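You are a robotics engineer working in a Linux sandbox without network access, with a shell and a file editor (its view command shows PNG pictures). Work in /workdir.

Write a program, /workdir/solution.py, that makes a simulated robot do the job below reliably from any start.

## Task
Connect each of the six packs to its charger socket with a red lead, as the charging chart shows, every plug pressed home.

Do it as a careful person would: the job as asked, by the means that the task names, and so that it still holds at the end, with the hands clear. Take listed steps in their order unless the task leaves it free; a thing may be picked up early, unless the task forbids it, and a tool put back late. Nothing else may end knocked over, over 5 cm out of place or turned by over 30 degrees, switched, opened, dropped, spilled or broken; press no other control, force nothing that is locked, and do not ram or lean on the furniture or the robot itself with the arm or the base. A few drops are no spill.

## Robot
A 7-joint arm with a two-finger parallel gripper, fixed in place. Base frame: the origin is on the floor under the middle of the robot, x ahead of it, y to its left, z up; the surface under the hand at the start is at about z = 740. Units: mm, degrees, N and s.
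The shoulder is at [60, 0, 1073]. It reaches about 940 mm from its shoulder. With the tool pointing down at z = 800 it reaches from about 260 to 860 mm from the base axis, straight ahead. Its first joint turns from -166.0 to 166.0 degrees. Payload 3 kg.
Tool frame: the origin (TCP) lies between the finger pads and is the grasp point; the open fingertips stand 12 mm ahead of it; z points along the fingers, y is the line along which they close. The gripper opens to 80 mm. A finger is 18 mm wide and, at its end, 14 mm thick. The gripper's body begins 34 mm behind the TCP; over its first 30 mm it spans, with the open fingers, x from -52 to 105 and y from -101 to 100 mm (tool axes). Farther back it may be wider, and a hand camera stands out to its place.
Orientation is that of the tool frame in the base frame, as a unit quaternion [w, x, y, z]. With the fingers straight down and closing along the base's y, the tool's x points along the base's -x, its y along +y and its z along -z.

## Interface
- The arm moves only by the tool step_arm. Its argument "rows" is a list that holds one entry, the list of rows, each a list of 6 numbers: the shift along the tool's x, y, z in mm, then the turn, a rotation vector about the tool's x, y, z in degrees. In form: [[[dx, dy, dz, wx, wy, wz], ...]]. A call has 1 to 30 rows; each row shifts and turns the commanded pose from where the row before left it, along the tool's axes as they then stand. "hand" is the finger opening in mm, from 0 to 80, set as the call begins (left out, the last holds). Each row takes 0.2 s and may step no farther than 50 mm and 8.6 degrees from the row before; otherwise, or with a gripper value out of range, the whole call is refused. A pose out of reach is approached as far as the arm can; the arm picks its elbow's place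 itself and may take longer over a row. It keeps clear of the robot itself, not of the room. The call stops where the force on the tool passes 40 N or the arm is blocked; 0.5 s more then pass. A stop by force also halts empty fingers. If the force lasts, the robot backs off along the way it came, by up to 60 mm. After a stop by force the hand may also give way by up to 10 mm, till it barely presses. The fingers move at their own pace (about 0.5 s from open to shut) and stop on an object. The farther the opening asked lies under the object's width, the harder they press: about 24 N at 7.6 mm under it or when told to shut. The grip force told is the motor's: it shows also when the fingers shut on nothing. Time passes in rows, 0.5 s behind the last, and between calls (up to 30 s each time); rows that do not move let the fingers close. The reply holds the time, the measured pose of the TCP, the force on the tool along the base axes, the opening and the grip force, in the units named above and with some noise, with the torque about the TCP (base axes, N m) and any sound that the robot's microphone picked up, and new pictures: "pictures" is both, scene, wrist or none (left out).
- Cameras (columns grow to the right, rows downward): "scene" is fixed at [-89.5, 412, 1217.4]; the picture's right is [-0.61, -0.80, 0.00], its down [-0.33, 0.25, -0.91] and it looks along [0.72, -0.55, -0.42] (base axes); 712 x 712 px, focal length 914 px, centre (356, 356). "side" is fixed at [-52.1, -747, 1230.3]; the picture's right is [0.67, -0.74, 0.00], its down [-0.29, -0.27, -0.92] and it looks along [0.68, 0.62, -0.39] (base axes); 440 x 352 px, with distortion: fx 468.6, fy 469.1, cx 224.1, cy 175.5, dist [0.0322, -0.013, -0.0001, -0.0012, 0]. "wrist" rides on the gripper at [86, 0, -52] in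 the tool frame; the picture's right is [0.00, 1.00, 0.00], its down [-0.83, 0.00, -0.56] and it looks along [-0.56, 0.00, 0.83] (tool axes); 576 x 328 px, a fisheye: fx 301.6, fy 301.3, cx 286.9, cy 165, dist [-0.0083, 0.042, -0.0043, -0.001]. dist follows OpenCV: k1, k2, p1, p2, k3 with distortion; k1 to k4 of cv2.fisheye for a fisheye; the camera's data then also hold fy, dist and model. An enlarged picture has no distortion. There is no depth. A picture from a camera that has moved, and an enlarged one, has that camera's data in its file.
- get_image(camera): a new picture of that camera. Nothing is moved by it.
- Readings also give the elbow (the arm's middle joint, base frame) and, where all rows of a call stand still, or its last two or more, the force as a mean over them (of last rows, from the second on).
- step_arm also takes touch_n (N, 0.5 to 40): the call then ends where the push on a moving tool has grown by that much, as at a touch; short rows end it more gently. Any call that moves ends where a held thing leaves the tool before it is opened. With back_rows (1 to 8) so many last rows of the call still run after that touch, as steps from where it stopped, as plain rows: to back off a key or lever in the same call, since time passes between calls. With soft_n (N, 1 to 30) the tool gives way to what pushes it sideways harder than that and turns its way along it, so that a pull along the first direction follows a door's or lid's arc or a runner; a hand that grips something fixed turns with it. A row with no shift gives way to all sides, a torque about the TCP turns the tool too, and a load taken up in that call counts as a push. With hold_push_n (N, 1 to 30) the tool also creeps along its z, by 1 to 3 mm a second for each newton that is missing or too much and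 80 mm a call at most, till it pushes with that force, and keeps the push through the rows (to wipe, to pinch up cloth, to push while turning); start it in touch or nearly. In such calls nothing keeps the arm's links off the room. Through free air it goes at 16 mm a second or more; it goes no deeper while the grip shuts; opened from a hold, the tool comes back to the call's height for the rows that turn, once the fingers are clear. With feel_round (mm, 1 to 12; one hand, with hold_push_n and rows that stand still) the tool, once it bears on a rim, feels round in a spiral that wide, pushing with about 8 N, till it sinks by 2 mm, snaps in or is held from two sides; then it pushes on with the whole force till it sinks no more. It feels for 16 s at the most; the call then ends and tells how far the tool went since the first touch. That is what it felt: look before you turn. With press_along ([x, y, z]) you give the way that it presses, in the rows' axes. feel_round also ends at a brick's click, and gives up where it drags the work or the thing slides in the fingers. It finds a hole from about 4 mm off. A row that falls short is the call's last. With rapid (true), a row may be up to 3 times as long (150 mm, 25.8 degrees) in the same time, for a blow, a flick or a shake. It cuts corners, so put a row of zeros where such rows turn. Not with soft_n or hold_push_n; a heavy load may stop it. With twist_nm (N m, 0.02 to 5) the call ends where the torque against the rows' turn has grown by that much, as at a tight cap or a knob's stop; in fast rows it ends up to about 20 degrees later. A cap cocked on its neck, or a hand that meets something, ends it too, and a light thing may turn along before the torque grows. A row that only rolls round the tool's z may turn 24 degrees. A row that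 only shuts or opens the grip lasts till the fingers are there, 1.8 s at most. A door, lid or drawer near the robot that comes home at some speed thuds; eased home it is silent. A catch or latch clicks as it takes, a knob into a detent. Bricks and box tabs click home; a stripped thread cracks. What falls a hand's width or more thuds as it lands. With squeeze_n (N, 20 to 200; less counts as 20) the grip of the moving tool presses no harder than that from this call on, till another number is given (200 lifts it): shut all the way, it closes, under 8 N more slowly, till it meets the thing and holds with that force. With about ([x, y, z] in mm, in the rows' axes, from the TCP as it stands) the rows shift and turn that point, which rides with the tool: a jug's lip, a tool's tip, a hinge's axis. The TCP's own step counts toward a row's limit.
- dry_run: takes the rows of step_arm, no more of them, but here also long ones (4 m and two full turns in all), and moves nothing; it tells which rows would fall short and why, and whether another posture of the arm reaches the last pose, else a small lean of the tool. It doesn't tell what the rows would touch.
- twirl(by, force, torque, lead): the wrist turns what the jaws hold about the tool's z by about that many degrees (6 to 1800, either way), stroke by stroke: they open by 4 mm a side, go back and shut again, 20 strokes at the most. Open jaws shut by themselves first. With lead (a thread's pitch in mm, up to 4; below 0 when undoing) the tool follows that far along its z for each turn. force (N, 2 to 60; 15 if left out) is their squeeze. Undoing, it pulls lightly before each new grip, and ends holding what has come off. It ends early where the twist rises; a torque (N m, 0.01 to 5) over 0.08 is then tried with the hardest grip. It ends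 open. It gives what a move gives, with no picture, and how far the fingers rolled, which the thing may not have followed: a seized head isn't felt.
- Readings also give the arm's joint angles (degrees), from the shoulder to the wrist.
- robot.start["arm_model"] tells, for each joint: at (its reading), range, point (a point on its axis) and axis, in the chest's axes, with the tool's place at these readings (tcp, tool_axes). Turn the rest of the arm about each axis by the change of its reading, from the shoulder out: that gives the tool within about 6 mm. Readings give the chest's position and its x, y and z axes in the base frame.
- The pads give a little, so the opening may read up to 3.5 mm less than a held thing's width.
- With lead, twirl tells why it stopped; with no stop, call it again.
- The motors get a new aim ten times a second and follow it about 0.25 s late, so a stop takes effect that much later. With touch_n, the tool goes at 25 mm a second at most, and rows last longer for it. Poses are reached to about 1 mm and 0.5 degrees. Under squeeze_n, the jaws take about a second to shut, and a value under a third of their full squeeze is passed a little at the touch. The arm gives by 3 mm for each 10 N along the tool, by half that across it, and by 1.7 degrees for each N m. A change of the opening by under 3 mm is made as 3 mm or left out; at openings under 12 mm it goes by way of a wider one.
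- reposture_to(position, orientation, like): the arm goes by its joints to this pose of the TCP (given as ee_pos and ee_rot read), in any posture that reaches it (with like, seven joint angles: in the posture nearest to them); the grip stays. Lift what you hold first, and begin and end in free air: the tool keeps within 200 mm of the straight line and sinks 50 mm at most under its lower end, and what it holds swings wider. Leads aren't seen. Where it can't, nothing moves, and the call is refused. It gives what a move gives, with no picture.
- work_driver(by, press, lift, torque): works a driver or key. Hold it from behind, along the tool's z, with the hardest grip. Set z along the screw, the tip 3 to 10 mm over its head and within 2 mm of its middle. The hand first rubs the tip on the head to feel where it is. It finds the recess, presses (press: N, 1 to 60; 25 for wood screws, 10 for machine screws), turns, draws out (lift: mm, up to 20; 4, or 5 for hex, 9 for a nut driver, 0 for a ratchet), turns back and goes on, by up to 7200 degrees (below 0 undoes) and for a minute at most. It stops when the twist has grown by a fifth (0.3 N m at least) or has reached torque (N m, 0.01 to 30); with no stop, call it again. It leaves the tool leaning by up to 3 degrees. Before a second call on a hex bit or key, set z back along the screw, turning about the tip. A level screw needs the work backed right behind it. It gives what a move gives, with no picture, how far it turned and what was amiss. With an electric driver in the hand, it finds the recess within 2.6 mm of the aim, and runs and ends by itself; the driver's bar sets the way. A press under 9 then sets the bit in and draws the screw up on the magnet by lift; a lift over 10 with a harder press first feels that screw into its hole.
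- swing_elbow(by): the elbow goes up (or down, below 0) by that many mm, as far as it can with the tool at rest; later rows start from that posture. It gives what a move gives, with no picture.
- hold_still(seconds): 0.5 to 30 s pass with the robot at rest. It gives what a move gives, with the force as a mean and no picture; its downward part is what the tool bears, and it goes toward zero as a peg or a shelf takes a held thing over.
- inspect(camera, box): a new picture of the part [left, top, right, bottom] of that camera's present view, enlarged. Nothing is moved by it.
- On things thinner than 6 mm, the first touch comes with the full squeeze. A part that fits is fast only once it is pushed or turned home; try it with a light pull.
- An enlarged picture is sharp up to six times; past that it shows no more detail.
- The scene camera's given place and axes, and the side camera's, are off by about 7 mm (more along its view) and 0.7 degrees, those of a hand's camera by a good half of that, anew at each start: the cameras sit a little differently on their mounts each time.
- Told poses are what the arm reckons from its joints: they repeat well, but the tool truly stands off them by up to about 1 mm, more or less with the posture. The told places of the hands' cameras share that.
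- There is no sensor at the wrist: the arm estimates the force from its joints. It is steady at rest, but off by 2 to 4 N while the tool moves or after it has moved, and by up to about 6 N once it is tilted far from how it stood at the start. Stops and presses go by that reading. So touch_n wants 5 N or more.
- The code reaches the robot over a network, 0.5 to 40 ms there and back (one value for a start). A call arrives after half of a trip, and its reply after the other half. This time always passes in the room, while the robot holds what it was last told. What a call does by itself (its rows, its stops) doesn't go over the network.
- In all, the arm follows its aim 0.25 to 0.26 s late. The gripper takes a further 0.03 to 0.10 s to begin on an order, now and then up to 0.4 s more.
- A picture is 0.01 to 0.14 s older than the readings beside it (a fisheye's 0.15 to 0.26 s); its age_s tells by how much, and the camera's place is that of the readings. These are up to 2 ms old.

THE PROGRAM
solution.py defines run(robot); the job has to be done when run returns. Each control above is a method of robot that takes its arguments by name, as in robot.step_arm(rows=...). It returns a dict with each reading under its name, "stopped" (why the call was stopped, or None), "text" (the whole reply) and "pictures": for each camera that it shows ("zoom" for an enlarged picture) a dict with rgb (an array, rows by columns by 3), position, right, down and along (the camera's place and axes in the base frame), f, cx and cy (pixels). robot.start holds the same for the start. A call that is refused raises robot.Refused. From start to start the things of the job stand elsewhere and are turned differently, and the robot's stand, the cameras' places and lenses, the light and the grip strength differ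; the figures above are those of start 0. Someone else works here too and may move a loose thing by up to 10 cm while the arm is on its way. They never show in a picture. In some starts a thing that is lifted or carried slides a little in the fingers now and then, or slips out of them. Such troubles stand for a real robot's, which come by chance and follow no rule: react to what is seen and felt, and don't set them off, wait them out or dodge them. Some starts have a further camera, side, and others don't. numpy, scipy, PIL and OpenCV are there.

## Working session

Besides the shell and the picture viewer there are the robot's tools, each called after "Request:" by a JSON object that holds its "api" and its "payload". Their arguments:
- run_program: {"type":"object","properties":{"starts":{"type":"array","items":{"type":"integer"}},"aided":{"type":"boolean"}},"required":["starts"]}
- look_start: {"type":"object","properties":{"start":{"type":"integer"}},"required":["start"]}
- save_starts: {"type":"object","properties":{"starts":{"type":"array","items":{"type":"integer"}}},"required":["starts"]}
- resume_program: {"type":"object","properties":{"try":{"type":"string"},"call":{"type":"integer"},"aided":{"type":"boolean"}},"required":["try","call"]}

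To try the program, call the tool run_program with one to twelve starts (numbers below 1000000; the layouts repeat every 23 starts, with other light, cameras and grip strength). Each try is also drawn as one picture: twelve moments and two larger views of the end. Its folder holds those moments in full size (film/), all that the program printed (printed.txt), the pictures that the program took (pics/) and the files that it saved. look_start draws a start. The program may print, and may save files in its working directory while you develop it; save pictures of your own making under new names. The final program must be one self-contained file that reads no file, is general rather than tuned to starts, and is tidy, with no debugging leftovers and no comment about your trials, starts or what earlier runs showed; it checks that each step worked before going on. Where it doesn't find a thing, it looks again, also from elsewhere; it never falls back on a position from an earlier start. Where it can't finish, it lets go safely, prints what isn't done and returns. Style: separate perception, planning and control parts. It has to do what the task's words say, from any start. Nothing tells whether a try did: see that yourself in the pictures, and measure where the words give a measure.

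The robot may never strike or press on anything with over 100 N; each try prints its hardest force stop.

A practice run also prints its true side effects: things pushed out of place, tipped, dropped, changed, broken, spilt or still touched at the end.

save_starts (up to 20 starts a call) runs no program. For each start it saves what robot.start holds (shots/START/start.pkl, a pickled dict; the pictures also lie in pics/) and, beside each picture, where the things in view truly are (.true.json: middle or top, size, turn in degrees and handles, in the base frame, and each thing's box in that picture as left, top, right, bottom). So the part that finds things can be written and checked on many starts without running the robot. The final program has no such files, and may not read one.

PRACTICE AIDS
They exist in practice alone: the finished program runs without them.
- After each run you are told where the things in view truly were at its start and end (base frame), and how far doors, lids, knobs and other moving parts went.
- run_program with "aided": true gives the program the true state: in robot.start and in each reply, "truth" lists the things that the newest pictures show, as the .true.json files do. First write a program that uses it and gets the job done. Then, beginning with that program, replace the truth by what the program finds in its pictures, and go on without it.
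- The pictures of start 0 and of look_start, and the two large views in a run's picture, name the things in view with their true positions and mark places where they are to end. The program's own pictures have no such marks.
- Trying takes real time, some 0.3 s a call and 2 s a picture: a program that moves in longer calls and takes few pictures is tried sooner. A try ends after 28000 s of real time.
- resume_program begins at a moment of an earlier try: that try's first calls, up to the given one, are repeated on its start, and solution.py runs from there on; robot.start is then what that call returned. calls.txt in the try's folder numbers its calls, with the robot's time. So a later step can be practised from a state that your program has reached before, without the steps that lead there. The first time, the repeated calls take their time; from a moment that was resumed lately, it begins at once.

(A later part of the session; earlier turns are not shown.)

```bash
cd /workdir; cat src/d_plugs.py src/f_cables.py
```

```text
# ---------------------------------------------------------------------------
# Perception: the plugs
# ---------------------------------------------------------------------------

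def part_corners(back, front, width, thickness, chamfer, radius):
    y, z = width / 2 - radius, thickness / 2 - radius
    section = [(-y, z), (y - chamfer, z), (y, z - chamfer)]
    return np.array([(x, across, side * up) for x in (back + radius, front - radius)
                     for across, up in section for side in (-1, 1)])


PLUG_CORNERS = np.array([part_corners(*part) for part in PLUG_PARTS])
NO_ROLL = [0, 1, 2, 4, 5]


def plug_frame(middle, heading, pitch=0.0, roll=0.0):
    """The frame of a plug whose nose dips by the pitch."""
    axes = turn([0, 0, heading]) @ turn([0, pitch, 0]) @ turn([roll, 0, 0])
    return Frame(middle + axes[:, 0] * PLUG_LENGTH / 2, axes)


def along_plug(plug, behind_tip):
    return plug.origin - np.multiply.outer(behind_tip, plug.axes[:, 0])


def middle_of(plug):
    return along_plug(plug, PLUG_LENGTH / 2)


@dataclass
class Outline:
    """The edge of a yellow patch.  Where it is hidden, something may lie in front of the plug."""
    view: View
    pixels: np.ndarray
    hidden: np.ndarray
    patch: np.ndarray
    spacing: float

    def near(self, plug, within):
        """The part of the outline that lies near a plug's silhouette."""
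        keep = self.misses(plug) < within
        return Outline(self.view, self.pixels[keep], self.hidden[keep], self.patch, self.spacing)

    def misses(self, plug):
        """How far each pixel of the edge lies outside the plug's silhouette, in mm."""
        camera = self.view.camera()
        local = camera.inward(plug.outward(PLUG_CORNERS))
        corners = local[..., :2] / local[..., 2:]
        edge = (self.pixels - self.view.centre) / self.view.focal
        distances = []
        for part, flat, depth in zip(PLUG_PARTS, corners, local[..., 2].mean(1)):
            hull = flat[cv2.convexHull((flat * 1000).astype(np.float32), returnPoints=False)[:, 0]]
            normals = unit(np.roll(hull, -1, 0) - hull) @ [[0, -1], [1, 0]]
            distances.append((edge @ normals.T - (hull * normals).sum(1)).max(1) * depth - part[5])
        distance = np.min(distances, 0)
        return np.where(self.hidden, np.maximum(distance, 0), distance)

    def boot_seen(self, plug):
        """How well the colours behind a plug fit its black boot and red cable, from 0 to 1."""
        across = np.linspace(-3, 3, 7)[:, None, None] * plug.axes[:, 1]
        colours = self.view.colours(along_plug(plug, np.arange(34.0, 48.0)) + across)
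        yellow = np.median(sample(self.view.rgb, self.patch)[:, 0])
        black = ramp(colours[:, :4].max(-1), 0.45 * yellow, 0.3 * yellow)
        return float(np.sort(black, 0)[-3:].mean() + np.sort(redness(colours[:, 7:]), 0)[-2:].mean()) / 2


def yellow_outlines(view, depth, on_table=True):
    """The outlines of all yellow patches of about a plug's size, at about this distance.

    On the table, patches that only a cable parts count as one."""
    per_mm = view.focal / depth
    rgb = cv2.GaussianBlur(view.rgb, (0, 0), 0.7)
    yellow, red = yellowness(rgb) > 0.3, redness(rgb) > 0.5
    warmth = rgb[..., 0] - rgb[..., 2]

    def disc(radius):
        return cv2.getStructuringElement(cv2.MORPH_ELLIPSE, (2 * int(radius * per_mm + 0.5) + 1,) * 2)

    core = cv2.morphologyEx(yellow.astype(np.uint8), cv2.MORPH_OPEN, disc(0.9))
    if on_table:
        gaps = cv2.morphologyEx(core, cv2.MORPH_CLOSE, disc(5)) & cv2.dilate(red.astype(np.uint8), disc(1.5))
        rows, columns = np.nonzero(gaps & ~core)
        off_packs = box_distance(view.at_height(np.stack([columns, rows], 1), PACK_TOP), STATION_BOXES[:1]) > 1
        core[rows[off_packs], columns[off_packs]] = 1
    outlines = []
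    for patch in blobs(core, 110 * per_mm ** 2):
        columns, rows = patch.astype(int).T
        near = np.zeros(yellow.shape, np.uint8)
        near[rows, columns] = 1
        mask = (cv2.dilate(near, disc(1.0)) > 0) & yellow & (warmth > 0.45 * np.median(warmth[rows, columns]))
        contours = cv2.findContours(mask.astype(np.uint8), cv2.RETR_EXTERNAL, cv2.CHAIN_APPROX_NONE)[0]
        contours = [contour[:, 0] for contour in contours if len(contour) > 12 * per_mm]
        if not contours:
            continue
        every = int(0.7 * per_mm) + 1
        pixels = np.concatenate(contours).astype(float)[::every]
        smooth = cv2.GaussianBlur(mask.astype(np.float32), (0, 0), 1.5)
        outward = -unit(np.stack([sample(smooth, pixels + step) - sample(smooth, pixels - step)
                                  for step in np.eye(2)], 1))
        beyond = sample(rgb, pixels + outward * (1.5 + 0.8 * per_mm))
        hidden = (redness(beyond) > 0.3) | (beyond.max(1) < 0.3 * np.median(rgb[rows, columns, 0]))
        outlines.append(Outline(view, pixels + 0.5 * outward, hidden, patch, every / per_mm))
    return outlines


def fit_plug(outlines, guess, free, extra=None):
    """Move a plug along and about its own axes (0 to 5) till it fills the outlines.

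    Returns the plug and its mean miss.  extra gives further misses for a plug."""
    pivot = vec(-PLUG_LENGTH / 2, 0, 0)

    def moved(x):
        change = np.zeros(6)
        change[free] = x
        axes = turn(change[3:] * 4)
        return guess.carry(Frame(change[:3] + pivot - axes @ pivot, axes))

    def misses(x):
        plug = moved(x)
        return np.concatenate([outline.misses(plug) for outline in outlines] + ([extra(plug)] if extra else []))

    x = np.zeros(len(free))
    for scale in (2.0, 0.3):
        for _ in range(8):
            now = misses(x)
            slopes = np.stack([(misses(x + 0.02 * step) - now) / 0.02 for step in np.eye(len(x))], 1)
            weighted = slopes.T / (1 + (now / scale) ** 2)
            change = np.linalg.solve(weighted @ slopes + 0.05 * np.eye(len(x)), -weighted @ now)
            x += change / max(1, abs(change).max() / 4)
            if abs(change).max() < 0.03 * scale:
                break
    seen = np.concatenate([~outline.hidden for outline in outlines])
    final = np.minimum(abs(misses(x)[:len(seen)]), 2)
    return moved(x), float(final.sum() / max(seen.sum(), 1)) + (seen.mean() < 0.25)


def fit_lying(outline):
    """The plug, lying flat on the table, that fits an outline best, and its miss."""
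    points = outline.view.at_height(outline.patch, PLUG_THICKNESS / 2)
    axis = np.linalg.eigh(np.cov(points.T))[1][:, -1]
    fits = [fit_plug([outline], plug_frame(points.mean(0), heading_of(side * axis)), [0, 1, 5]) for side in (-1, 1)]
    return min(fits, key=lambda fit: fit[1] - 0.5 * outline.boot_seen(fit[0]))


def pitch_of(plug):
    return float(np.degrees(np.arcsin(-plug.axes[2, 0])))


def lowest_point(plug):
    return plug.outward(PLUG_CORNERS)[..., 2].min() - 1.0


def fit_anyhow(outlines, middle=None):
    """The plug, in any attitude, that fits outlines from one or more views, and its miss.

    Without a rough middle the plug is taken to touch the table."""
    def rate(plug, miss):
        return miss - 0.5 * np.mean([outline.boot_seen(plug) for outline in outlines])

    def on_table(plug):
        return [lowest_point(plug)] * 10

    guesses = []
    for heading, pitch, roll in itertools.product(range(0, 360, 30), (0, 35, 65), (0, 60, 120)):
        place = middle
        if middle is None:
            height = -lowest_point(plug_frame(np.zeros(3), heading, pitch, roll))
            place = outlines[0].view.at_height(outlines[0].patch.mean(0), height)
        plug = plug_frame(place, heading, pitch, roll)
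        guesses.append((rate(plug, np.mean([abs(outline.misses(plug)).mean() for outline in outlines]) / 3), plug))
    guesses.sort(key=lambda guess: guess[0])
    fits = [fit_plug(outlines, plug, list(range(6)), on_table if middle is None else None) for _, plug in guesses[:8]]
    best = min(fits, key=lambda fit: rate(*fit))
    flipped = best[0].carry(Frame(np.zeros(3), turn([180, 0, 0])))
    other = fit_plug(outlines, flipped, list(range(6)), on_table if middle is None else None)
    return min(best, other, key=lambda fit: rate(*fit))


def meeting_point(outlines):
    """Where the lines of sight to the patches come closest together."""
    rays = [unit(outline.view.rays(outline.patch.mean(0))) for outline in outlines]
    across = [np.eye(3) - np.outer(ray, ray) for ray in rays]
    return np.linalg.solve(sum(across), sum(a @ o.view.camera().origin for a, o in zip(across, outlines)))


def outline_at(view, place, within, on_table=True):
    """The outline that lies nearest to a point as the view shows it, or None."""
    depth = view.camera().inward(place)[2]
    pixel = view.project(place)
    outlines = [(np.linalg.norm(outline.patch.mean(0) - pixel) * depth / view.focal, outline)
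                for outline in yellow_outlines(view, depth, on_table)]
    off, nearest = min(outlines, key=lambda pair: pair[0], default=(np.inf, None))
    return nearest if off < within else None


def held_frame(grip, dip, roll):
    """A plug in the tool's frame, gripped at a point, its nose dipping from x towards z."""
    axes = turn([0, -dip, 0]) @ turn([180 + roll, 0, 0])
    return Frame(grip + GRIP_BEHIND_TIP * axes[:, 0], axes)


def dip_of(held):
    return float(np.degrees(np.arctan2(held.axes[2, 0], held.axes[0, 0])))


def sharpened(view, pixels, plug):
    """An outline of these points near a plug's edge, moved to where the colours of its two sides mix evenly."""
    def outline(points):
        return Outline(view, points, np.zeros(len(points), bool), points, 0.0)

    outward = unit(np.stack([outline(pixels + step).misses(plug) - outline(pixels).misses(plug) for step in np.eye(2)], 1))
    profiles = sample(view.rgb, pixels[:, None] + np.arange(-6, 6.5, 0.5)[:, None] * outward[:, None])
    inside, outside = profiles[:, :4].mean(1), profiles[:, -4:].mean(1)
    contrast = inside - outside
    share = ((profiles - outside[:, None]) * contrast[:, None]).sum(2) / ((contrast ** 2).sum(1, keepdims=True) + 1)
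    return outline(pixels + outward * (share.clip(0, 1).sum(1, keepdims=True) * 0.5 - 6.25))


def fit_roughly(outline, plug, free):
    """Fit a plug to the part of an outline that lies near it; None if there is none."""
    for within in (7.0, 1.2):
        part = outline.near(plug, within)
        if len(part.pixels) < 20:
            return None
        plug = fit_plug([part], plug, free)[0]
    return plug


def fit_upright(outline, plug):
    """Fit a held plug by its front half and by its boot, as its rear face mirrors the hand."""
    view = outline.view
    line = view.project(along_plug(plug, np.arange(22.0, 42.0, 0.1)) + [BOOT_RADIUS, 0, 0])
    red = sample(cv2.blur(view.rgb[..., 0], (9, 3)), line)
    black = red < 0.5 * np.median(red[:30])

    def boot(plug):
        base = along_plug(plug, PLUG_LENGTH) + BOOT_RADIUS * unit(np.cross([0, 1, 0], plug.axes[:, 0]))
        return [(view.project(base)[1] - line[np.argmax(black), 1]) / 10] * 6

    for within in (4.0, 1.0):
        part = outline.near(plug, within)
        front = part.pixels[(part.pixels[:, 1] < view.project(along_plug(plug, 13.0) + [4, 0, 0])[1]) & ~part.hidden]
        if len(front) < 15 or not black.any():
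            return None
        plug = fit_plug([sharpened(view, front, plug)], plug, NO_ROLL, boot)[0]
    return plug


def fit_held(view):
    """The plug between the fingers, in the tool's frame; None if it is not seen well."""
    view = View(view.rgb, level_frame(0, 0, 0, 0), view.told, view.focal, view.centre, view.mount)
    outline = outline_at(view, vec(0, 0, 13), 25, on_table=False)
    if outline is None:
        return None

    def fitting(plug):
        if plug is None or abs(plug.origin[1]) > 3:
            return 0.0
        return (abs(outline.misses(plug)[~outline.hidden]) < 0.35).sum() * outline.spacing

    rolls = (0, 180)
    plugs = [fit_roughly(outline, held_frame(vec(-4, 0, 7), dip, roll), NO_ROLL)
             for dip in (15, 40, 65) for roll in rolls]
    guesses = [fit_roughly(outline, held_frame(vec(-6, 0, 7), 90, roll), [0, 1, 2]) for roll in rolls]
    upright = [fit_upright(outline, plug) for plug in guesses + [max(plugs, key=fitting)] if plug is not None]
    upright = max((plug for plug in upright if plug is not None and dip_of(plug) > 68), key=fitting, default=None)
    best = max(plugs, key=fitting)
    if fitting(upright) > max(30, 0.75 * fitting(best)):
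        return Frame(upright.origin + [0.7, 0, 0], upright.axes)
    if fitting(best) < 35:
        return None
    part = outline.near(best, 0.8)
    first, last = view.project(along_plug(best, vec(17, 31)))[:, 1]
    shaded = (part.pixels[:, 1] > first) & (part.pixels[:, 1] < last)
    return fit_plug([sharpened(view, part.pixels[~shaded & ~part.hidden], best)], best, NO_ROLL)[0]


# ---------------------------------------------------------------------------
# Perception: the leads
# ---------------------------------------------------------------------------

def behind_station(view, points):
    """Whether the lines of sight to these points meet the station."""
    pixels = view.project(points)
    return np.any([box_distance(view.at_height(pixels, z), STATION_BOXES) < 2 for z in (4, 12, 20, 33, 51)], axis=0)


def loose_plugs(view):
    """The plugs that lie or stand on the table, as well as one view tells."""
    plugs = []
    for outline in yellow_outlines(view, view.camera().origin[2]):
        place = view.at_height(outline.patch.mean(0), PLUG_THICKNESS / 2)
        if behind_station(view, place) or place[0] > WORK_REACH[0] or abs(place[1]) > WORK_REACH[1]:
            continue
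        plug, miss = fit_lying(outline)
        if miss > 0.45 or outline.boot_seen(plug) < 0.65:
            standing, its_miss = fit_anyhow([outline])
            if standing.axes[2, 0] < -0.25 and its_miss < 0.7 * miss:
                plug, miss = standing, its_miss
        if miss < 0.9 and outline.boot_seen(plug) > 0.6:
            plugs.append(plug)
    return plugs


def cable_stretches(view):
    """Middles and headings of nearly straight stretches of the cables that lie on the table."""
    xs, ys = np.arange(-WORK_REACH[0], WORK_REACH[0]), np.arange(-WORK_REACH[1], WORK_REACH[1])
    grid = np.stack(np.broadcast_arrays(xs[:, None], ys, CABLE_RADIUS), -1)
    red = redness(view.colours(grid)) > 0.5
    for patch in blobs(red, 1):
        if np.hypot(*np.ptp(patch, axis=0)) < 60:
            red[tuple(patch.astype(int).T[::-1])] = False
    depth = ndimage.distance_transform_edt(red)
    ridge = (depth >= 1.9) & (depth > ndimage.maximum_filter(depth, 3) - 0.5) & (ndimage.maximum_filter(depth, 13) < 4.2)
    points = grid[ridge]
    points = points[~behind_station(view, points)]
    stretches = []
    for point in points:
        if any(np.linalg.norm(point - taken) < 10 for taken, _ in stretches[-40:]):
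            continue
        near = points[np.linalg.norm(points - point, axis=1) < 13]
        if len(near) < 15:
            continue
        spread, axes = np.linalg.eigh(np.cov(near[:, :2].T))
        if spread[1] > 40 and spread[0] < 2.5:
            stretches.append((near.mean(0), heading_of(axes[:, 1])))
    return stretches


def clutter(view, points):
    """The share of these points of the table on which something lies."""
    colours = view.colours(points)
    dark = colours.max(-1) < 0.4 * np.median(view.rgb[::8, ::8, 1])
    hue, saturation = hue_saturation(colours)
    coloured = saturation > np.where(abs(hue - 210) < 25, 0.55, 0.3)
    return float(np.mean((dark | coloured) & ~behind_station(view, points)))


def bend_of(view, plug):
    """Which way the cable of a lying plug bends first: 1 to the plug's left, -1 to its right."""
    place, heading = along_plug(plug, BOOT_END), heading_of(-plug.axes[:, 0])
    place[2] = CABLE_RADIUS + 1
    for _ in range(9):
        swerves = np.arange(-40, 41, 5)
        ways = np.array([towards(heading + swerve) for swerve in swerves])
        red = redness(view.colours(place + np.arange(3, 14)[:, None, None] * ways)).sum(0)
        heading += swerves[np.argmax(ndimage.uniform_filter1d(red, 3) - abs(swerves) / 100)]
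        place = place + 6 * towards(heading)
    return 1 if np.cross(plug.axes[:, 0], place - plug.origin)[2] > 0 else -1


def cable_between(view, first, second):
    """How long the red line is that joins two plugs in a view, in mm; infinite if none does."""
    ends = np.array([along_plug(plug, BOOT_END + 5) for plug in (first, second)])
    per_mm = view.focal / view.camera().inward(ends)[:, 2].mean()
    shrink = 1 / (2 * per_mm)
    red = cv2.resize(redness(view.rgb), None, fx=shrink, fy=shrink, interpolation=cv2.INTER_AREA) > 0.25
    red = ndimage.binary_dilation(red)
    rows, columns = np.indices(red.shape)
    reached, goal = (np.hypot(columns - x, rows - y) < 4 for x, y in view.project(ends) * shrink)
    for step in range(int(CABLE_LENGTH * 0.65)):
        reached = ndimage.binary_dilation(reached, ndimage.generate_binary_structure(2, 1 + step % 2)) & red
        if (reached & goal).any():
            return 2.0 * step
    return np.inf
```

```bash
cd /workdir; cat src/g_plan.py src/h_arm.py
```

```text
# ---------------------------------------------------------------------------
# Planning: where the hand can be
# ---------------------------------------------------------------------------

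def box_points(low, high, spacing):
    sides = [np.linspace(a, b, max(2, int((b - a) / spacing) + 1)) for a, b in zip(low, high)]
    return np.stack(np.meshgrid(*sides), -1).reshape(-1, 3)


HAND_BODY = np.concatenate([box_points(low, high, 10) for low, high in (
    ((-22, -102, -44), (22, 102, -34)), ((-32, -102, -100), (32, 102, -50)),
    ((-52, -20, -95), (-28, 20, -45)), ((73, -16, -70), (100, 16, -42)), ((-45, -45, -160), (45, 45, -100)))])
FINGER = np.concatenate([box_points((-9, 0, -6), (9, 14, 12), 4.5), box_points((-10, 6, -34), (10, 26, -16), 6)])
PAD = box_points((-8.5, 0, -8.5), (8.5, 0, 8.5), 1)


def viewpoint(target, distance, heading, tilt):
    """The pose from which the hand camera looks at a point."""
    return pose_at(target - tool_axes(heading, tilt) @ (CAMERA_AT + distance * CAMERA_ALONG), heading, tilt)


class Site:
    """What is known of the station: its frame, its sockets and which of them hold a plug."""

    def __init__(self, frame, sockets):
        self.frame = frame
        self.sockets = sockets
        self.plugged = set()

    def plug_in(self, socket):
        """The frame of a plug that is home in a socket."""
        return Frame(self.sockets[socket] - HOME_DEPTH * UP, turn([0, 0, 90]) @ turn([0, 90, 0]))

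    def headings(self, place):
        """The least and the greatest heading that the wrist allows at a place."""
        bearing = heading_of(self.frame.outward(place)) - heading_of(self.frame.axes[:, 0])
        return bearing + 70, bearing + 380

    def reaches(self, pose):
        tool = self.frame.carry(tool_frame(pose))
        wrist = tool.outward([0, 0, -207]) - 88 * towards(heading_of(tool.origin))
        least, greatest = self.headings(pose[:3])
        return np.linalg.norm(wrist - SHOULDER) < 695 and np.hypot(*tool.origin[:2]) > 285 and least <= pose[3] <= greatest

    def room(self, pose, opening):
        """How far the hand keeps off the station and the plugs in it."""
        fingers = [(FINGER + [0, opening / 2, 0]) * [1, side, 1] for side in (-1, 1)]
        points = tool_frame(pose).outward(np.concatenate([HAND_BODY] + fingers))
        plugs = [(self.sockets[k] - [13, 10, 0], self.sockets[k] + [13, 10, 33]) for k in self.plugged]
        return box_distance(points[points[:, 2] < 130], STATION_BOXES + plugs).min()


def side_of(socket):
    """1 for the sockets in the left half of a row, -1 for the others."""
    return 1 if socket % 6 < 3 else -1


def heading_for(socket):
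    """The heading at which a lead that is held over a socket hangs towards the nearer end of the row."""
    return 180 + 90 * side_of(socket)


def in_front(place):
    """Whether a place lies in the free part of the table, between the robot and the packs."""
    return -225 < place[0] < PACK_FRONT - 10 and abs(place[1]) < 215


# ---------------------------------------------------------------------------
# Planning: grasps
# ---------------------------------------------------------------------------

@dataclass
class Grasp:
    pose: np.ndarray
    opening: float
    width: float
    cost: float = 0.0
    plug: Frame = None

    def swept(self):
        """Points just over the table that the fingers stand on or sweep as they shut."""
        strip = box_points((-10, max(self.width / 2 + 3, self.opening / 2 - 3), 0), (10, self.opening / 2 + 15, 0), 2)
        place = tool_frame(self.pose).outward([0, 0, 10])
        return level_frame(*place[:2], 3, self.pose[3]).outward(np.concatenate([strip, strip * [1, -1, 1]]))


def fingertip_drop(axes, opening):
    """How far the lowest corner of the fingers lies under the TCP."""
    return abs(axes[2]) @ [9, opening / 2 + 14, 12]


def plug_grasps(plug, least_dip, gap=6.3, behind_tip=27.0):
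    """Ways to grip a plug with its nose dipping by at least so much in the hand, best first."""
    nose, spot = plug.axes[:, 0], along_plug(plug, behind_tip)
    grasps = []
    for face, width, most_askew in ((1, PLUG_WIDTH, 20), (2, PLUG_THICKNESS, 30)):
        for swerve, lean in itertools.product(range(-48, 49, 6), (0, -12, 12)):
            heading = nearest_turn(heading_of(nose) + swerve, 225)
            pitch = np.degrees(np.arctan2(-nose[2], nose @ towards(heading)))
            tilt = np.clip(least_dip - pitch, 0, STEEPEST_TILT)
            axes = tool_axes(heading, tilt, lean)
            askew = np.degrees(np.arccos(min(1, abs(axes[:, 1] @ plug.axes[:, face]))))
            if askew > most_askew or pitch + tilt < least_dip - 8:
                continue
            opening = np.ptp(plug.outward(PLUG_CORNERS[1:]) @ axes[:, 1]) + 2 * (gap + PLUG_PARTS[2][5])
            place = spot - axes @ ([-5, 0, 7.5] if least_dip > 30 else [1, 0, 4])
            lift = max(0, fingertip_drop(axes, opening) + 0.4 - place[2])
            place = place + lift * (UP + 0.25 * towards(heading) - axes[2, 1] * axes[:, 1] * [1, 1, 0])
            if (spot - place) @ axes[:, 2] < 11 + abs(lean) / 4:
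                cost = askew / most_askew + abs(swerve) / 60 + abs(lean) / 50 + lift / 20
                grasps.append(Grasp(pose_at(place, heading, tilt, lean), opening, width, cost, plug))
    return sorted(grasps, key=lambda grasp: grasp.cost)


def cable_grasps(place, heading):
    """Ways to pinch a cable that runs through a point along a heading, best first."""
    grasps = []
    for swerve, back, tilt in itertools.product((0, -15, 15, -30, 30), (0, 180), (0, 20)):
        way = nearest_turn(heading + swerve + back, 225)
        z = fingertip_drop(tool_axes(way, tilt), 0) + 0.4
        grasps.append(Grasp(pose_at([*place[:2], z], way, tilt), 17 + 0.28 * abs(swerve), 2 * CABLE_RADIUS,
                            (abs(swerve) + tilt) / 30))
    return sorted(grasps, key=lambda grasp: grasp.cost)


def steep_grasp(site, plug):
    """A grasp across a plug's width after which it can be stood upright; None if the hand has no room."""
    grasps = (plug_grasps(plug, 56) if pitch_of(plug) > 18 else []) + plug_grasps(plug, 48)
    return first_possible(site, [grasp for grasp in grasps if grasp.width == PLUG_WIDTH])


def best_hold(site, view, allowed):
    """The best way to take a loose lead at an allowed place; leads near the station come first."""
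    ways = ((0.0, 12, 6.3, 27), (0.5, 0, 1.7, 27), (0.8, 0, 1.7, 17), (0.8, 0, 1.7, 34))
    choices = [(cost, plug_grasps(plug, *way)) for plug in loose_plugs(view) for cost, *way in ways]
    choices += [(4.0, cable_grasps(*stretch)) for stretch in cable_stretches(view)]
    choices = [(cost + abs(grasps[0].pose[1]) / 20 + grasps[0].pose[0] / 100, grasps)
               for cost, grasps in choices if grasps and allowed(grasps[0].pose)]
    best, least = None, np.inf
    for cost, grasps in sorted(choices, key=lambda choice: choice[0]):
        grasp = first_possible(site, (grasp for grasp in grasps if cost + grasp.cost < least
                                      and clutter(view, grasp.swept()) < 0.025))
        if grasp is not None:
            best, least = grasp, cost + grasp.cost
    return best


def best_rake(site, view):
    """Poses between which the shut fingers sweep a cable away from the side of the station, or None."""
    best, most = None, -np.inf
    for place, along in cable_stretches(view):
        side, across = np.sign(place[1]), towards(along + 90)
        if abs(across[1]) < 0.6 or box_distance(place, STATION_BOXES[:5]) > 70:
            continue
        inward = -side * np.sign(across[1]) * across
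        for swerve, tilt in itertools.product((0, -20, 20, -40, 40), (32, 16)):
            heading = 180 + 90 * side + swerve
            edge = place * [1, 1, 0] + inward * (6 + 14 * abs(towards(heading) @ towards(along))) + 0.6 * UP
            start = pose_at(edge - tool_axes(heading, tilt) @ [-9, 0, 12], heading, tilt)
            end = start + vec(-20, 70 * side, 0.3, 0, 0, 0)
            if all(site.reaches(pose) for pose in (start, end, at_level(end, 130))):
                room = site.room(start, 0)
                worth = min(room, 8) - abs(swerve) / 20 + 4 * abs(across[1])
                if room > 1.5 and worth > most:
                    best, most = (start, end), worth
    return best


def first_possible(site, grasps):
    return next((grasp for grasp in grasps if site.reaches(grasp.pose) and site.reaches(raised(grasp.pose, 120))
                 and site.room(grasp.pose, grasp.opening) > 1.5), None)


# ---------------------------------------------------------------------------
# Planning: paths with a plug in the hand
# ---------------------------------------------------------------------------

def swivel_path(held, spot, heading, load):
    """Poses that stand a held plug's tip on a spot of the table and turn the hand upright over it."""
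    count = int((93 - dip_of(held)) / 4) + 2
    step = turn([0, (dip_of(held) - 93) / count, 0])
    path = []
    for _ in range(count + 1):
        tilt = max(-30, dip_of(held) - 90)
        axes = tool_axes(heading, tilt)
        under = -(held.outward(PLUG_CORNERS[0]) @ axes[2]).min() + 1
        path.append(pose_at([*(spot[:2] - (axes @ held.origin)[:2]), under - load * GIVE], heading, tilt))
        pad = held.inward(PAD)
        touching = (abs(pad[:, 0] + GRIP_BEHIND_TIP) < 8) & (abs(pad[:, 1]) < 8.9) & (abs(pad[:, 2]) < 5.3)
        pivot = PAD[touching].mean(0) if touching.any() else vec(-5, 0, 5)
        held = Frame(pivot + step @ (held.origin - pivot), step @ held.axes)
    return path


def stands_upright(held):
    return abs(dip_of(held) - 90) < 12 and held.origin[2] > 22


def over_socket(held, socket, heading):
    """The pose that stands a held plug upright with its tip in the mouth of a socket."""
    tilt = dip_of(held) - 90
    return pose_at(socket - tool_axes(heading, tilt) @ held.origin, heading, tilt)


def stirring(mouth):
    """Poses that stir a plug in a socket's mouth under a growing load, so that it finds the hole."""
    return [mouth + vec(-0.7 - 2.6 * np.sin(angle), 1.6 * np.cos(angle), -3.5 - angle / 4.2, 0, 0, 0)
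            for angle in np.linspace(0, 6 * np.pi, 25)] + [mouth + vec(-1, 0, -8, 0, 0, 0)]


def tether_height(anchor, place):
    """How high the TCP may carry a plug whose lead is plugged in at the anchor."""
    apart = np.linalg.norm(place[:2] - anchor[:2])
    return min(anchor[2] + 20 + np.sqrt(max(138 ** 2 - max(apart - 15, 0) ** 2, 40 ** 2)), 170)


def orbit(anchor, start, goal):
    """Poses that take the free plug round the plugged one, the hand turning along with the lead."""
    ends = [pose[:3] - anchor for pose in (start, goal)]
    first = nearest_turn(heading_of(ends[0]), 180)
    last = nearest_turn(heading_of(ends[1]), 0 if goal[3] < 180 else 360)
    radii = [np.linalg.norm(end[:2]) for end in ends]
    path = []
    for part in np.linspace(0, 1, 13)[1:]:
        azimuth = first + (last - first) * np.interp(part, [0, 0.2, 0.8, 1], [0, 0.08, 0.95, 1])
        place = anchor + towards(azimuth) * np.interp(part, [0, 0.25, 0.7, 1], [radii[0], 55, 55, radii[1]])
        angles = start[3:] + (goal[3:] - start[3:]) * min(1, part / 0.75)
        path.append(vec(*place[:2], tether_height(anchor, place), *angles))
    return path


# ---------------------------------------------------------------------------
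# Control: the arm
# ---------------------------------------------------------------------------

class Arm:
    """Moves the tool through poses (x, y, z, heading, tilt, lean) of the working frame."""

    def __init__(self, robot):
        self.robot = robot
        self.frame = level_frame(0, 0, 0, 0)
        self.mount = np.zeros(6)
        self.gains = None
        self.sounds = []
        self.reply = robot.start
        self.aim = self.tool

    @property
    def tool(self):
        w, x, y, z = self.reply["ee_rot"]
        return self.frame.relative(Frame(vec(*self.reply["ee_pos"]), Rotation.from_quat([x, y, z, w]).as_matrix()))

    @property
    def pose(self):
        """The commanded pose; its heading counts the turns of the wrist."""
        joints = self.reply["joint angles"]
        wound = 180 + joints[0] + joints[2] - joints[6] - heading_of(self.frame.axes[:, 0])
        heading, dip, roll = Rotation.from_matrix(self.aim.axes).as_euler("ZYX", degrees=True)
        return pose_at(self.aim.origin, nearest_turn(heading, wound), -dip, roll % 360 - 180)

    @property
    def force(self):
        return vec(*self.reply["force"]) @ self.frame.axes

    @property
    def opening(self):
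        return self.reply["grip_width"]

    @property
    def holding(self):
        return 2.5 < self.opening < 25 and self.reply["gripper_force"] > 10

    def work_in(self, frame):
        """Make a frame, told in the present working frame, the working frame."""
        self.aim = frame.relative(self.aim)
        self.frame = self.frame.carry(frame)

    def _send(self, rows, end, **options):
        self.reply = self.robot.step_arm(rows=[rows], **options)
        self.sounds += str(self.reply.get("heard") or "").replace(",", " ").split()
        stopped = self.reply["stopped"]
        self.aim = self.tool if stopped or "hold_push_n" in options or "soft_n" in options else end
        return stopped

    def move(self, *poses, step=40.0, swing=8.0, settle=0, **options):
        """Go through the poses in straight lines.  Returns why it stopped short, or None."""
        rows, aims, here = [], [self.aim], self.pose
        for pose in poses:
            change = pose - here
            count = int(max(np.linalg.norm(change[:3]) / step, abs(change[3:]).sum() / swing)) + 1
            for part in np.arange(1, count + 1) / count:
                wanted = aims[-1].relative(tool_frame(here + part * change))
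                # The robot takes rows to a tenth; what is rounded off is made up in the next row.
                row = np.round([*wanted.origin, *Rotation.from_matrix(wanted.axes).as_rotvec(degrees=True)], 1)
                rows.append(row.tolist())
                aims.append(aims[-1].carry(Frame(row[:3], turn(row[3:]))))
            here = pose
        rows += [[0.0] * 6] * settle
        aims += aims[-1:] * settle
        for first in range(0, len(rows), 30):
            part = rows[first:first + 30]
            stopped = self._send(part, aims[first + len(part)], **options)
            if stopped:
                return stopped
        return None

    def go(self, *poses, **options):
        """Go through the poses in free air, and make sure of getting there."""
        stopped = self.move(*poses, **options)
        if stopped:
            raise Trouble(f"the arm was stopped on its way ({stopped})")
        if np.linalg.norm(self.tool.origin - self.aim.origin) > 6:
            self.aim = self.tool
            raise Trouble("the arm fell short")

    def stay(self, rows=1, **options):
        return self._send([[0.0] * 6] * rows, self.aim, **options)

    def look(self, size, at=(288, 164)):
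        """An enlarged picture of a square of the hand camera's view."""
        half = size // 2
        box = [max(at[0] - half, 0), max(at[1] - half, 0), min(at[0] + half, 576), min(at[1] + half, 328)]
        picture = self.robot.inspect(camera="wrist", box=box)["pictures"]["zoom"]
        if self.gains is None:
            self.gains = white_balance(picture["rgb"])
        axes = Rotation.from_matrix(np.array([picture[key] for key in ("right", "down", "along")]).T).as_matrix()
        told = self.tool.relative(self.frame.relative(Frame(vec(*picture["position"]), axes)))
        return View(picture["rgb"].astype(np.float32) * self.gains, self.tool, told,
                    picture["f"], vec(picture["cx"], picture["cy"]), self.mount)

    def travel(self, goal, **options):
        """Go to a pose over the top of the leads."""
        here = self.pose
        way = [at_level(pose, TRAVEL_HEIGHT) for pose in (here, goal) if pose[2] < TRAVEL_HEIGHT]
        self.go(*way, goal, **options)
```

```bash
cd /workdir; cat src/i_skills.py src/j_job.py
```

```text
# ---------------------------------------------------------------------------
# Control: looking
# ---------------------------------------------------------------------------

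def look_at(arm, site, target, distance, size, heading=180.0, tilt=30.0):
    """A view of a place, from as near to the wanted pose as the arm reaches."""
    heading = np.clip(heading, *np.add(site.headings(target), (12, -12)))
    poses = (viewpoint(target, distance * nearer, heading + swerve, tilt - less)
             for nearer in (1, 0.9) for swerve in (0, -25, 25) for less in (0, 10, 20, 30, 40))
    pose = next((pose for pose in poses if site.reaches(pose)), None)
    if pose is None:
        raise Trouble("a place that has to be looked at is out of reach")
    arm.travel(pose, settle=3, hand=80)
    return arm.look(size)


def find_site(arm):
    """Look round till the station is found, and measure it."""
    scene = arm.robot.start["pictures"]["scene"]
    watched = scene["position"] + scene["along"] * (TABLE_GUESS - scene["position"][2]) / scene["along"][2]
    for swerve, away in itertools.product((0, 25, -25, 50, -50), (560, 480)):
        bearing = heading_of(watched) + swerve
        arm.move(viewpoint(towards(bearing) * away + UP * TABLE_GUESS, 410, 180 + bearing, 34), settle=2, hand=80)
        station = find_station(arm.look(440), TABLE_GUESS)
        if station is not None:
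            arm.work_in(station)
            return measure_site(arm)
    raise Trouble("the charger and the packs are not to be seen")


def measure_site(arm):
    """Measure the sockets, and with them the camera's mount, from all round."""
    for shift in (0, 25, -25):
        views = []
        for y, distance, heading, tilt in ((0, 320, 180, 34), (0, 280, 95, 34), (0, 240, 95, 0),
                                           (0, 280, 270, 40), (60, 190, 270, 0), (-70, 190, 270, 0)):
            arm.move(viewpoint(vec(ROW_GAP / 2, y + shift, 40), distance, heading, tilt), settle=3)
            views.append(arm.look(280))
        found = calibrate(views, level_frame(0, 0, 0, 0))
        if found is not None:
            arm.mount, station, sockets = found
            arm.work_in(station)
            return Site(arm.frame, sockets)
    raise Trouble("the sockets could not be measured")


def read_chart(arm, site):
    """For each pack the socket that the chart gives it."""
    for y, z in ((0, 300), (70, 330), (-70, 330), (0, 360)):
        packs = pack_colours(look_at(arm, site, vec(0, y / 2, PACK_TOP), z + 20, 328))
        arm.travel(pose_at((90, y, z), 180, -14), settle=3)
        swatches = chart_colours(arm.look(440))
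        numbers = None if swatches is None else match_colours(packs, swatches)
        if numbers is not None:
            return [6 + number for number in numbers]
    raise Trouble("the chart could not be read")


def measure_plug(arm, site, rough):
    """A plug's frame from two close views, given roughly where it is."""
    middle = middle_of(rough)
    heading = np.clip(nearest_turn(heading_of(rough.axes[:, 0]), 225), *np.add(site.headings(middle), (50, -50)))
    outlines = []
    for swerve in sorted((-38, 38), key=lambda swerve: abs(heading + swerve - arm.pose[3])):
        outline = outline_at(look_at(arm, site, middle, 275, 110, heading + swerve, 0), middle, 22)
        if outline is None:
            raise Trouble("a plug is no longer where it was seen")
        outlines.append(outline)
    plug, miss = fit_anyhow(outlines, meeting_point(outlines))
    if miss > 1.0 or not -3 < lowest_point(plug) < 70:
        raise Trouble("a plug is not seen clearly")
    return plug


def measure_held(arm):
    """The plug in the hand, in the tool's frame."""
    for _ in range(2):
        arm.stay(2)
        if arm.opening < PLUG_WIDTH - 4:
            raise Trouble("the plug has slipped out of the fingers")
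        held = fit_held(arm.look(138, at=(287, 259)))
        if held is not None:
            return held
        arm.go(arm.pose + vec(-20, 0, 10, 0, 0, 0))
    raise Trouble("the plug in the hand is not seen clearly")


# ---------------------------------------------------------------------------
# Control: handling
# ---------------------------------------------------------------------------

def pick(arm, grasp):
    """Lower the open fingers round a thing and shut them on it."""
    arm.travel(raised(grasp.pose, 60), hand=grasp.opening)
    arm.go(raised(grasp.pose, 14), step=15)
    arm.move(grasp.pose, step=4, touch_n=7)
    if arm.tool.origin[2] > grasp.pose[2] + 4:
        raise Trouble("the fingers came down on something")
    arm.stay(4, hand=0)
    if not grasp.width - 3.5 < arm.opening < grasp.width + 3:
        raise Trouble("the fingers did not shut on what they were meant to")


def let_go(arm):
    """Open the fingers a little and take the hand straight up."""
    arm.stay(3, hand=min(arm.opening + 16, 80))
    arm.go(raised(arm.pose, 30), step=10)
    arm.go(at_level(arm.pose, max(arm.pose[2], TRAVEL_HEIGHT)), step=20)


def lay_out(arm):
    """Take the held lead to the free part of the table and lay it down along the packs."""
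    here = arm.pose
    by_plug = arm.opening > PLUG_THICKNESS - 3
    start, end = (120, -110) if by_plug else (-120, 80)
    heading = 270 if by_plug else here[3]
    arm.go(at_level(here, max(here[2], 90)), pose_at((-135, here[1], max(here[2], 190)), here[3]),
           pose_at((-135, here[1] * 0.7, 270), heading), pose_at((-135, start, 270), heading), step=22, settle=2)
    down = pose_at((-135, end, 0), heading, *here[4:])
    down[2] = fingertip_drop(tool_frame(down).axes, arm.opening) + 1
    arm.go(at_level(down, 42), step=18)
    arm.move(down, step=4, touch_n=7)
    let_go(arm)


def rake(arm, start, end):
    """Bring the shut fingers down beside the station and sweep a cable away from it."""
    arm.travel(at_level(end, 130), hand=0)
    arm.go(at_level(0.8 * start + 0.2 * end, 70), raised(start, 14), step=12)
    arm.move(start, step=4, touch_n=7)
    arm.go(raised(end, arm.pose[2] - start[2]), step=8)
    arm.go(at_level(end, 130), step=20)


def stand_up(arm, site, heading):
    """Swivel the plug that has just been gripped upright in the fingers, with its tip on the table."""
    here = arm.pose
    spot = vec(min(here[0], -110), np.clip(here[1], -150, 150), 0)
    if any(site.room(pose_at((*spot[:2], 26), heading, tilt), PLUG_WIDTH) < 12 for tilt in (-30, 0)):
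        spot[0] = -135
    lookout = pose_at((*spot[:2], 60), heading, 15)
    arm.go(at_level(here, 50), lookout, step=15, swing=5)
    held, load = measure_held(arm), 12.0
    for _ in range(7):
        if dip_of(held) > 85 or held.origin[2] < 22:
            break
        path = swivel_path(held, spot, heading, load)
        arm.go(raised(path[0], 14), step=15)
        arm.move(*path, step=3, swing=5)
        arm.go(raised(path[-1], 15), lookout, step=15)
        before, held = held, measure_held(arm)
        if dip_of(held) - dip_of(before) < 0.5 * (90 - dip_of(before)):
            load = min(load + 3.5, 26)
    if not stands_upright(held):
        raise Trouble("the plug would not stand upright in the fingers")
    return held


def push_down(arm, force, unloaded):
    """Lower the tool till it bears so much more than unloaded.  Returns the height it has then."""
    for _ in range(10):
        missing = force + unloaded - arm.force[2]
        if missing < 1.5 or arm.move(raised(arm.pose, -np.clip(missing * GIVE, 1, 4)), step=2):
            break
    return arm.tool.origin[2]


def press_home(arm, mouth):
    """From above a socket, find its hole with the held plug and press the plug in till it snaps."""
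    for dx, dy in ((0, 0), (0, 2.2), (0, -2.2), (1.8, 0), (-1.8, 0)):
        aim = mouth + vec(dx, dy, 0, 0, 0, 0)
        arm.go(raised(aim, 20), step=12)
        arm.go(raised(aim, 3), step=5, settle=1)
        unloaded = arm.force[2]
        arm.sounds.clear()
        arm.move(raised(aim, -3), step=2)
        touch = arm.tool.origin[2]
        arm.move(*stirring(aim))
        sunk = touch - push_down(arm, 17, unloaded)
        print('   peck', dx, dy, f"touch {touch - mouth[2]:.1f} sunk {sunk:.1f}", arm.tool.origin - aim[:3], arm.sounds)
        for force in (21, 26) if sunk > 2 or "snap" in arm.sounds else ():
            push_down(arm, force, unloaded)
            if "snap" in arm.sounds:
                arm.move(at_level(arm.pose, arm.tool.origin[2] - 1), step=4)
                return
        arm.move(raised(aim, 10), step=4)
    raise Trouble("a plug would not go into its socket")


def measure_again(arm, held):
    """The plug in the hand once more.  A change counts when it is also seen against another background."""
    for _ in range(3):
        before, held = held, measure_held(arm)
        if abs(dip_of(held) - dip_of(before)) < 4 and np.linalg.norm(held.origin - before.origin) < 2.2:
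            break
        arm.go(arm.pose + vec(-14, 0, 0, 0, 0, 0))
    if not stands_upright(held):
        raise Trouble("the plug has shifted in the fingers")
    return held


def plug_into_pack(arm, site, held, pack):
    """Let the lead hang, trail it up to a pack from the front and press the held plug in.

    The lead's free plug comes to stand in front of the packs, towards the nearer end of the row."""
    socket, side, heading = site.sockets[pack], side_of(pack), heading_for(pack)
    arm.go(at_level(arm.pose, 120), pose_at((-155, socket[1] - 20 * side, 250), heading), step=25, settle=2)
    arm.go(pose_at((-60, socket[1] - 10 * side, 90), heading), step=15)
    press_home(arm, over_socket(measure_again(arm, held), socket, heading))
    site.plugged.add(pack)
    let_go(arm)


def plug_into_charger(arm, site, held, pack, socket):
    """Carry a lead's free plug round its pack to the charger and press it in, or bring it back."""
    anchor, target = site.sockets[pack], site.sockets[socket]
    heading = 270 if target[1] < anchor[1] else 90
    way = [arm.pose] + orbit(anchor, arm.pose, over_socket(held, target - [35, 0, 0], heading))
    arm.go(*way, step=12, swing=6)
    try:
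        mouth = over_socket(measure_again(arm, held), target, heading)
        arm.go(at_level(mouth, tether_height(anchor, mouth)), step=12)
        press_home(arm, mouth)
    except Trouble:
        if arm.holding:
            arm.go(at_level(arm.pose, tether_height(anchor, arm.pose)), *way[::-1], step=12, swing=6)
        raise
    site.plugged.add(socket)
    let_go(arm)


def unplug(arm, site, socket):
    """Pull a plug out of its socket and lift its lead clear of the others."""
    grasp = Grasp(pose_at(along_plug(site.plug_in(socket), 29), heading_for(socket)), PLUG_WIDTH + 12, PLUG_WIDTH)
    pick(arm, grasp)
    site.plugged.discard(socket)
    arm.go(raised(grasp.pose, 20), step=4)
    arm.go(at_level(grasp.pose, 270), step=15)


def free_the_hand(arm):
    """Put down in front of the packs whatever the hand holds, and take the hand up."""
    here = arm.pose
    if arm.holding:
        spot = pose_at((np.clip(here[0], -150, -100), np.clip(here[1], -170, 170), 0), here[3])
        arm.move(raised(here, 20), at_level(spot, here[2] + 20), at_level(spot, 55), step=15)
        arm.move(at_level(spot, 14), step=5, touch_n=6)
    arm.stay(3, hand=min(arm.opening + 16, 80))
    arm.move(at_level(arm.pose, max(arm.pose[2], TRAVEL_HEIGHT)), step=12)


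# ---------------------------------------------------------------------------
# The job
# ---------------------------------------------------------------------------

def move_lead(arm, site, grasp):
    """Lay out a loose lead.  Where the fingers can open only a little, first measure its plug closely."""
    if grasp.plug is not None and grasp.opening < grasp.width + 12:
        shift = along_plug(measure_plug(arm, site, grasp.plug), GRIP_BEHIND_TIP) - along_plug(grasp.plug, GRIP_BEHIND_TIP)
        if np.linalg.norm(shift) > 7:
            raise Trouble("a plug is not where it was seen")
        grasp.pose[:2] += shift[:2]
    pick(arm, grasp)
    lay_out(arm)


def fetch_lead(arm, site):
    """Bring a loose lead from beside the station to the free part of the table, or a step nearer to it."""
    side = 1 if sum(side_of(pack) for pack in site.plugged if pack < 6) <= 0 else -1
    for x, y in ((50, 260), (50, -260), (-110, 320), (-110, -320), (170, 200), (170, -200), (60, 400), (60, -400)):
        view = look_at(arm, site, vec(x, y * side, 0), 370, 328)
        grasp = best_hold(site, view, lambda place: True)
        if grasp is not None:
            return move_lead(arm, site, grasp)
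        sweep = best_rake(site, view)
        if sweep is not None:
            return rake(arm, *sweep)
    raise Trouble("no loose lead is found")


def pack_for(bend, packs):
    """The pack for a lead with this bend.  From the middle outwards, so that its free end falls on no plug."""
    return next(pack for pack in ((2, 1, 0, 5, 4, 3) if bend > 0 else (3, 4, 5, 0, 1, 2)) if pack in packs)


def take_loose_lead(arm, site, packs):
    """Grip a lead by a plug that points the way the hand will face at its pack.  Returns that pack."""
    for _ in range(6):
        view = look_at(arm, site, vec(-110, 0, 0), 370, 440)
        for plug in loose_plugs(view):
            pack = pack_for(bend_of(view, plug), packs)
            if in_front(plug.origin) and plug.origin[0] < -70 and plug.axes[:, 0] @ towards(heading_for(pack)) > 0.75:
                grasp = steep_grasp(site, plug) and steep_grasp(site, measure_plug(arm, site, plug))
                if grasp:
                    pick(arm, grasp)
                    return pack
        grasp = best_hold(site, view, in_front)
        if grasp is None:
            fetch_lead(arm, site)
        else:
            move_lead(arm, site, grasp)
    raise Trouble("no lead could be laid out")


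def find_free_end(arm, site, pack):
    """The free plug of the lead that is plugged into a pack; None if it does not stand on the table."""
    anchor, side = site.sockets[pack], side_of(pack)
    for shift, swerve in ((50, 0), (80, -40), (-30, 40)):
        view = look_at(arm, site, vec(-70, anchor[1] + side * shift, 20), 340, 328, 180 + side * swerve, 20)
        plugs = [plug for plug in loose_plugs(view) if pitch_of(plug) > 22 and np.linalg.norm(plug.origin - anchor) < 230]
        lengths = [cable_between(view, site.plug_in(pack), plug) for plug in plugs]
        if np.isfinite(lengths).any():
            return measure_plug(arm, site, plugs[int(np.argmin(lengths))])
    return None


def begin_lead(arm, site, packs):
    pack = take_loose_lead(arm, site, packs)
    plug_into_pack(arm, site, stand_up(arm, site, heading_for(pack)), pack)


def finish_lead(arm, site, pack, socket):
    """Plug a lead's free end into the charger.  Returns False if the hand can't get at that end."""
    plug = find_free_end(arm, site, pack)
    grasp = plug and steep_grasp(site, plug)
    if grasp:
        pick(arm, grasp)
        plug_into_charger(arm, site, stand_up(arm, site, grasp.pose[3]), pack, socket)
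    return bool(grasp)


def connect_all(arm, site, chart):
    """Join the packs to their sockets.  A lead that can't be finished is taken out and begun anew."""
    attempts = Counter()
    troubles = 0
    while troubles < MOST_TROUBLES:
        halves = [(pack, socket) for pack, socket in enumerate(chart) if (pack in site.plugged) != (socket in site.plugged)]
        packs = [pack for pack in range(6) if pack not in site.plugged and attempts[pack] < 9]
        try:
            if halves:
                pack, socket = halves[0]
                attempts[pack] += 1
                if socket in site.plugged or attempts[pack] % 3 == 0 or not finish_lead(arm, site, pack, socket):
                    unplug(arm, site, pack if pack in site.plugged else socket)
                    lay_out(arm)
            elif packs:
                begin_lead(arm, site, packs)
            else:
                return
        except Trouble as trouble:
            print(f"Not yet: {trouble}.")
            troubles += 1
            free_the_hand(arm)


def run(robot):
    arm = Arm(robot)
    site = find_site(arm)
    connect_all(arm, site, read_chart(arm, site))
```

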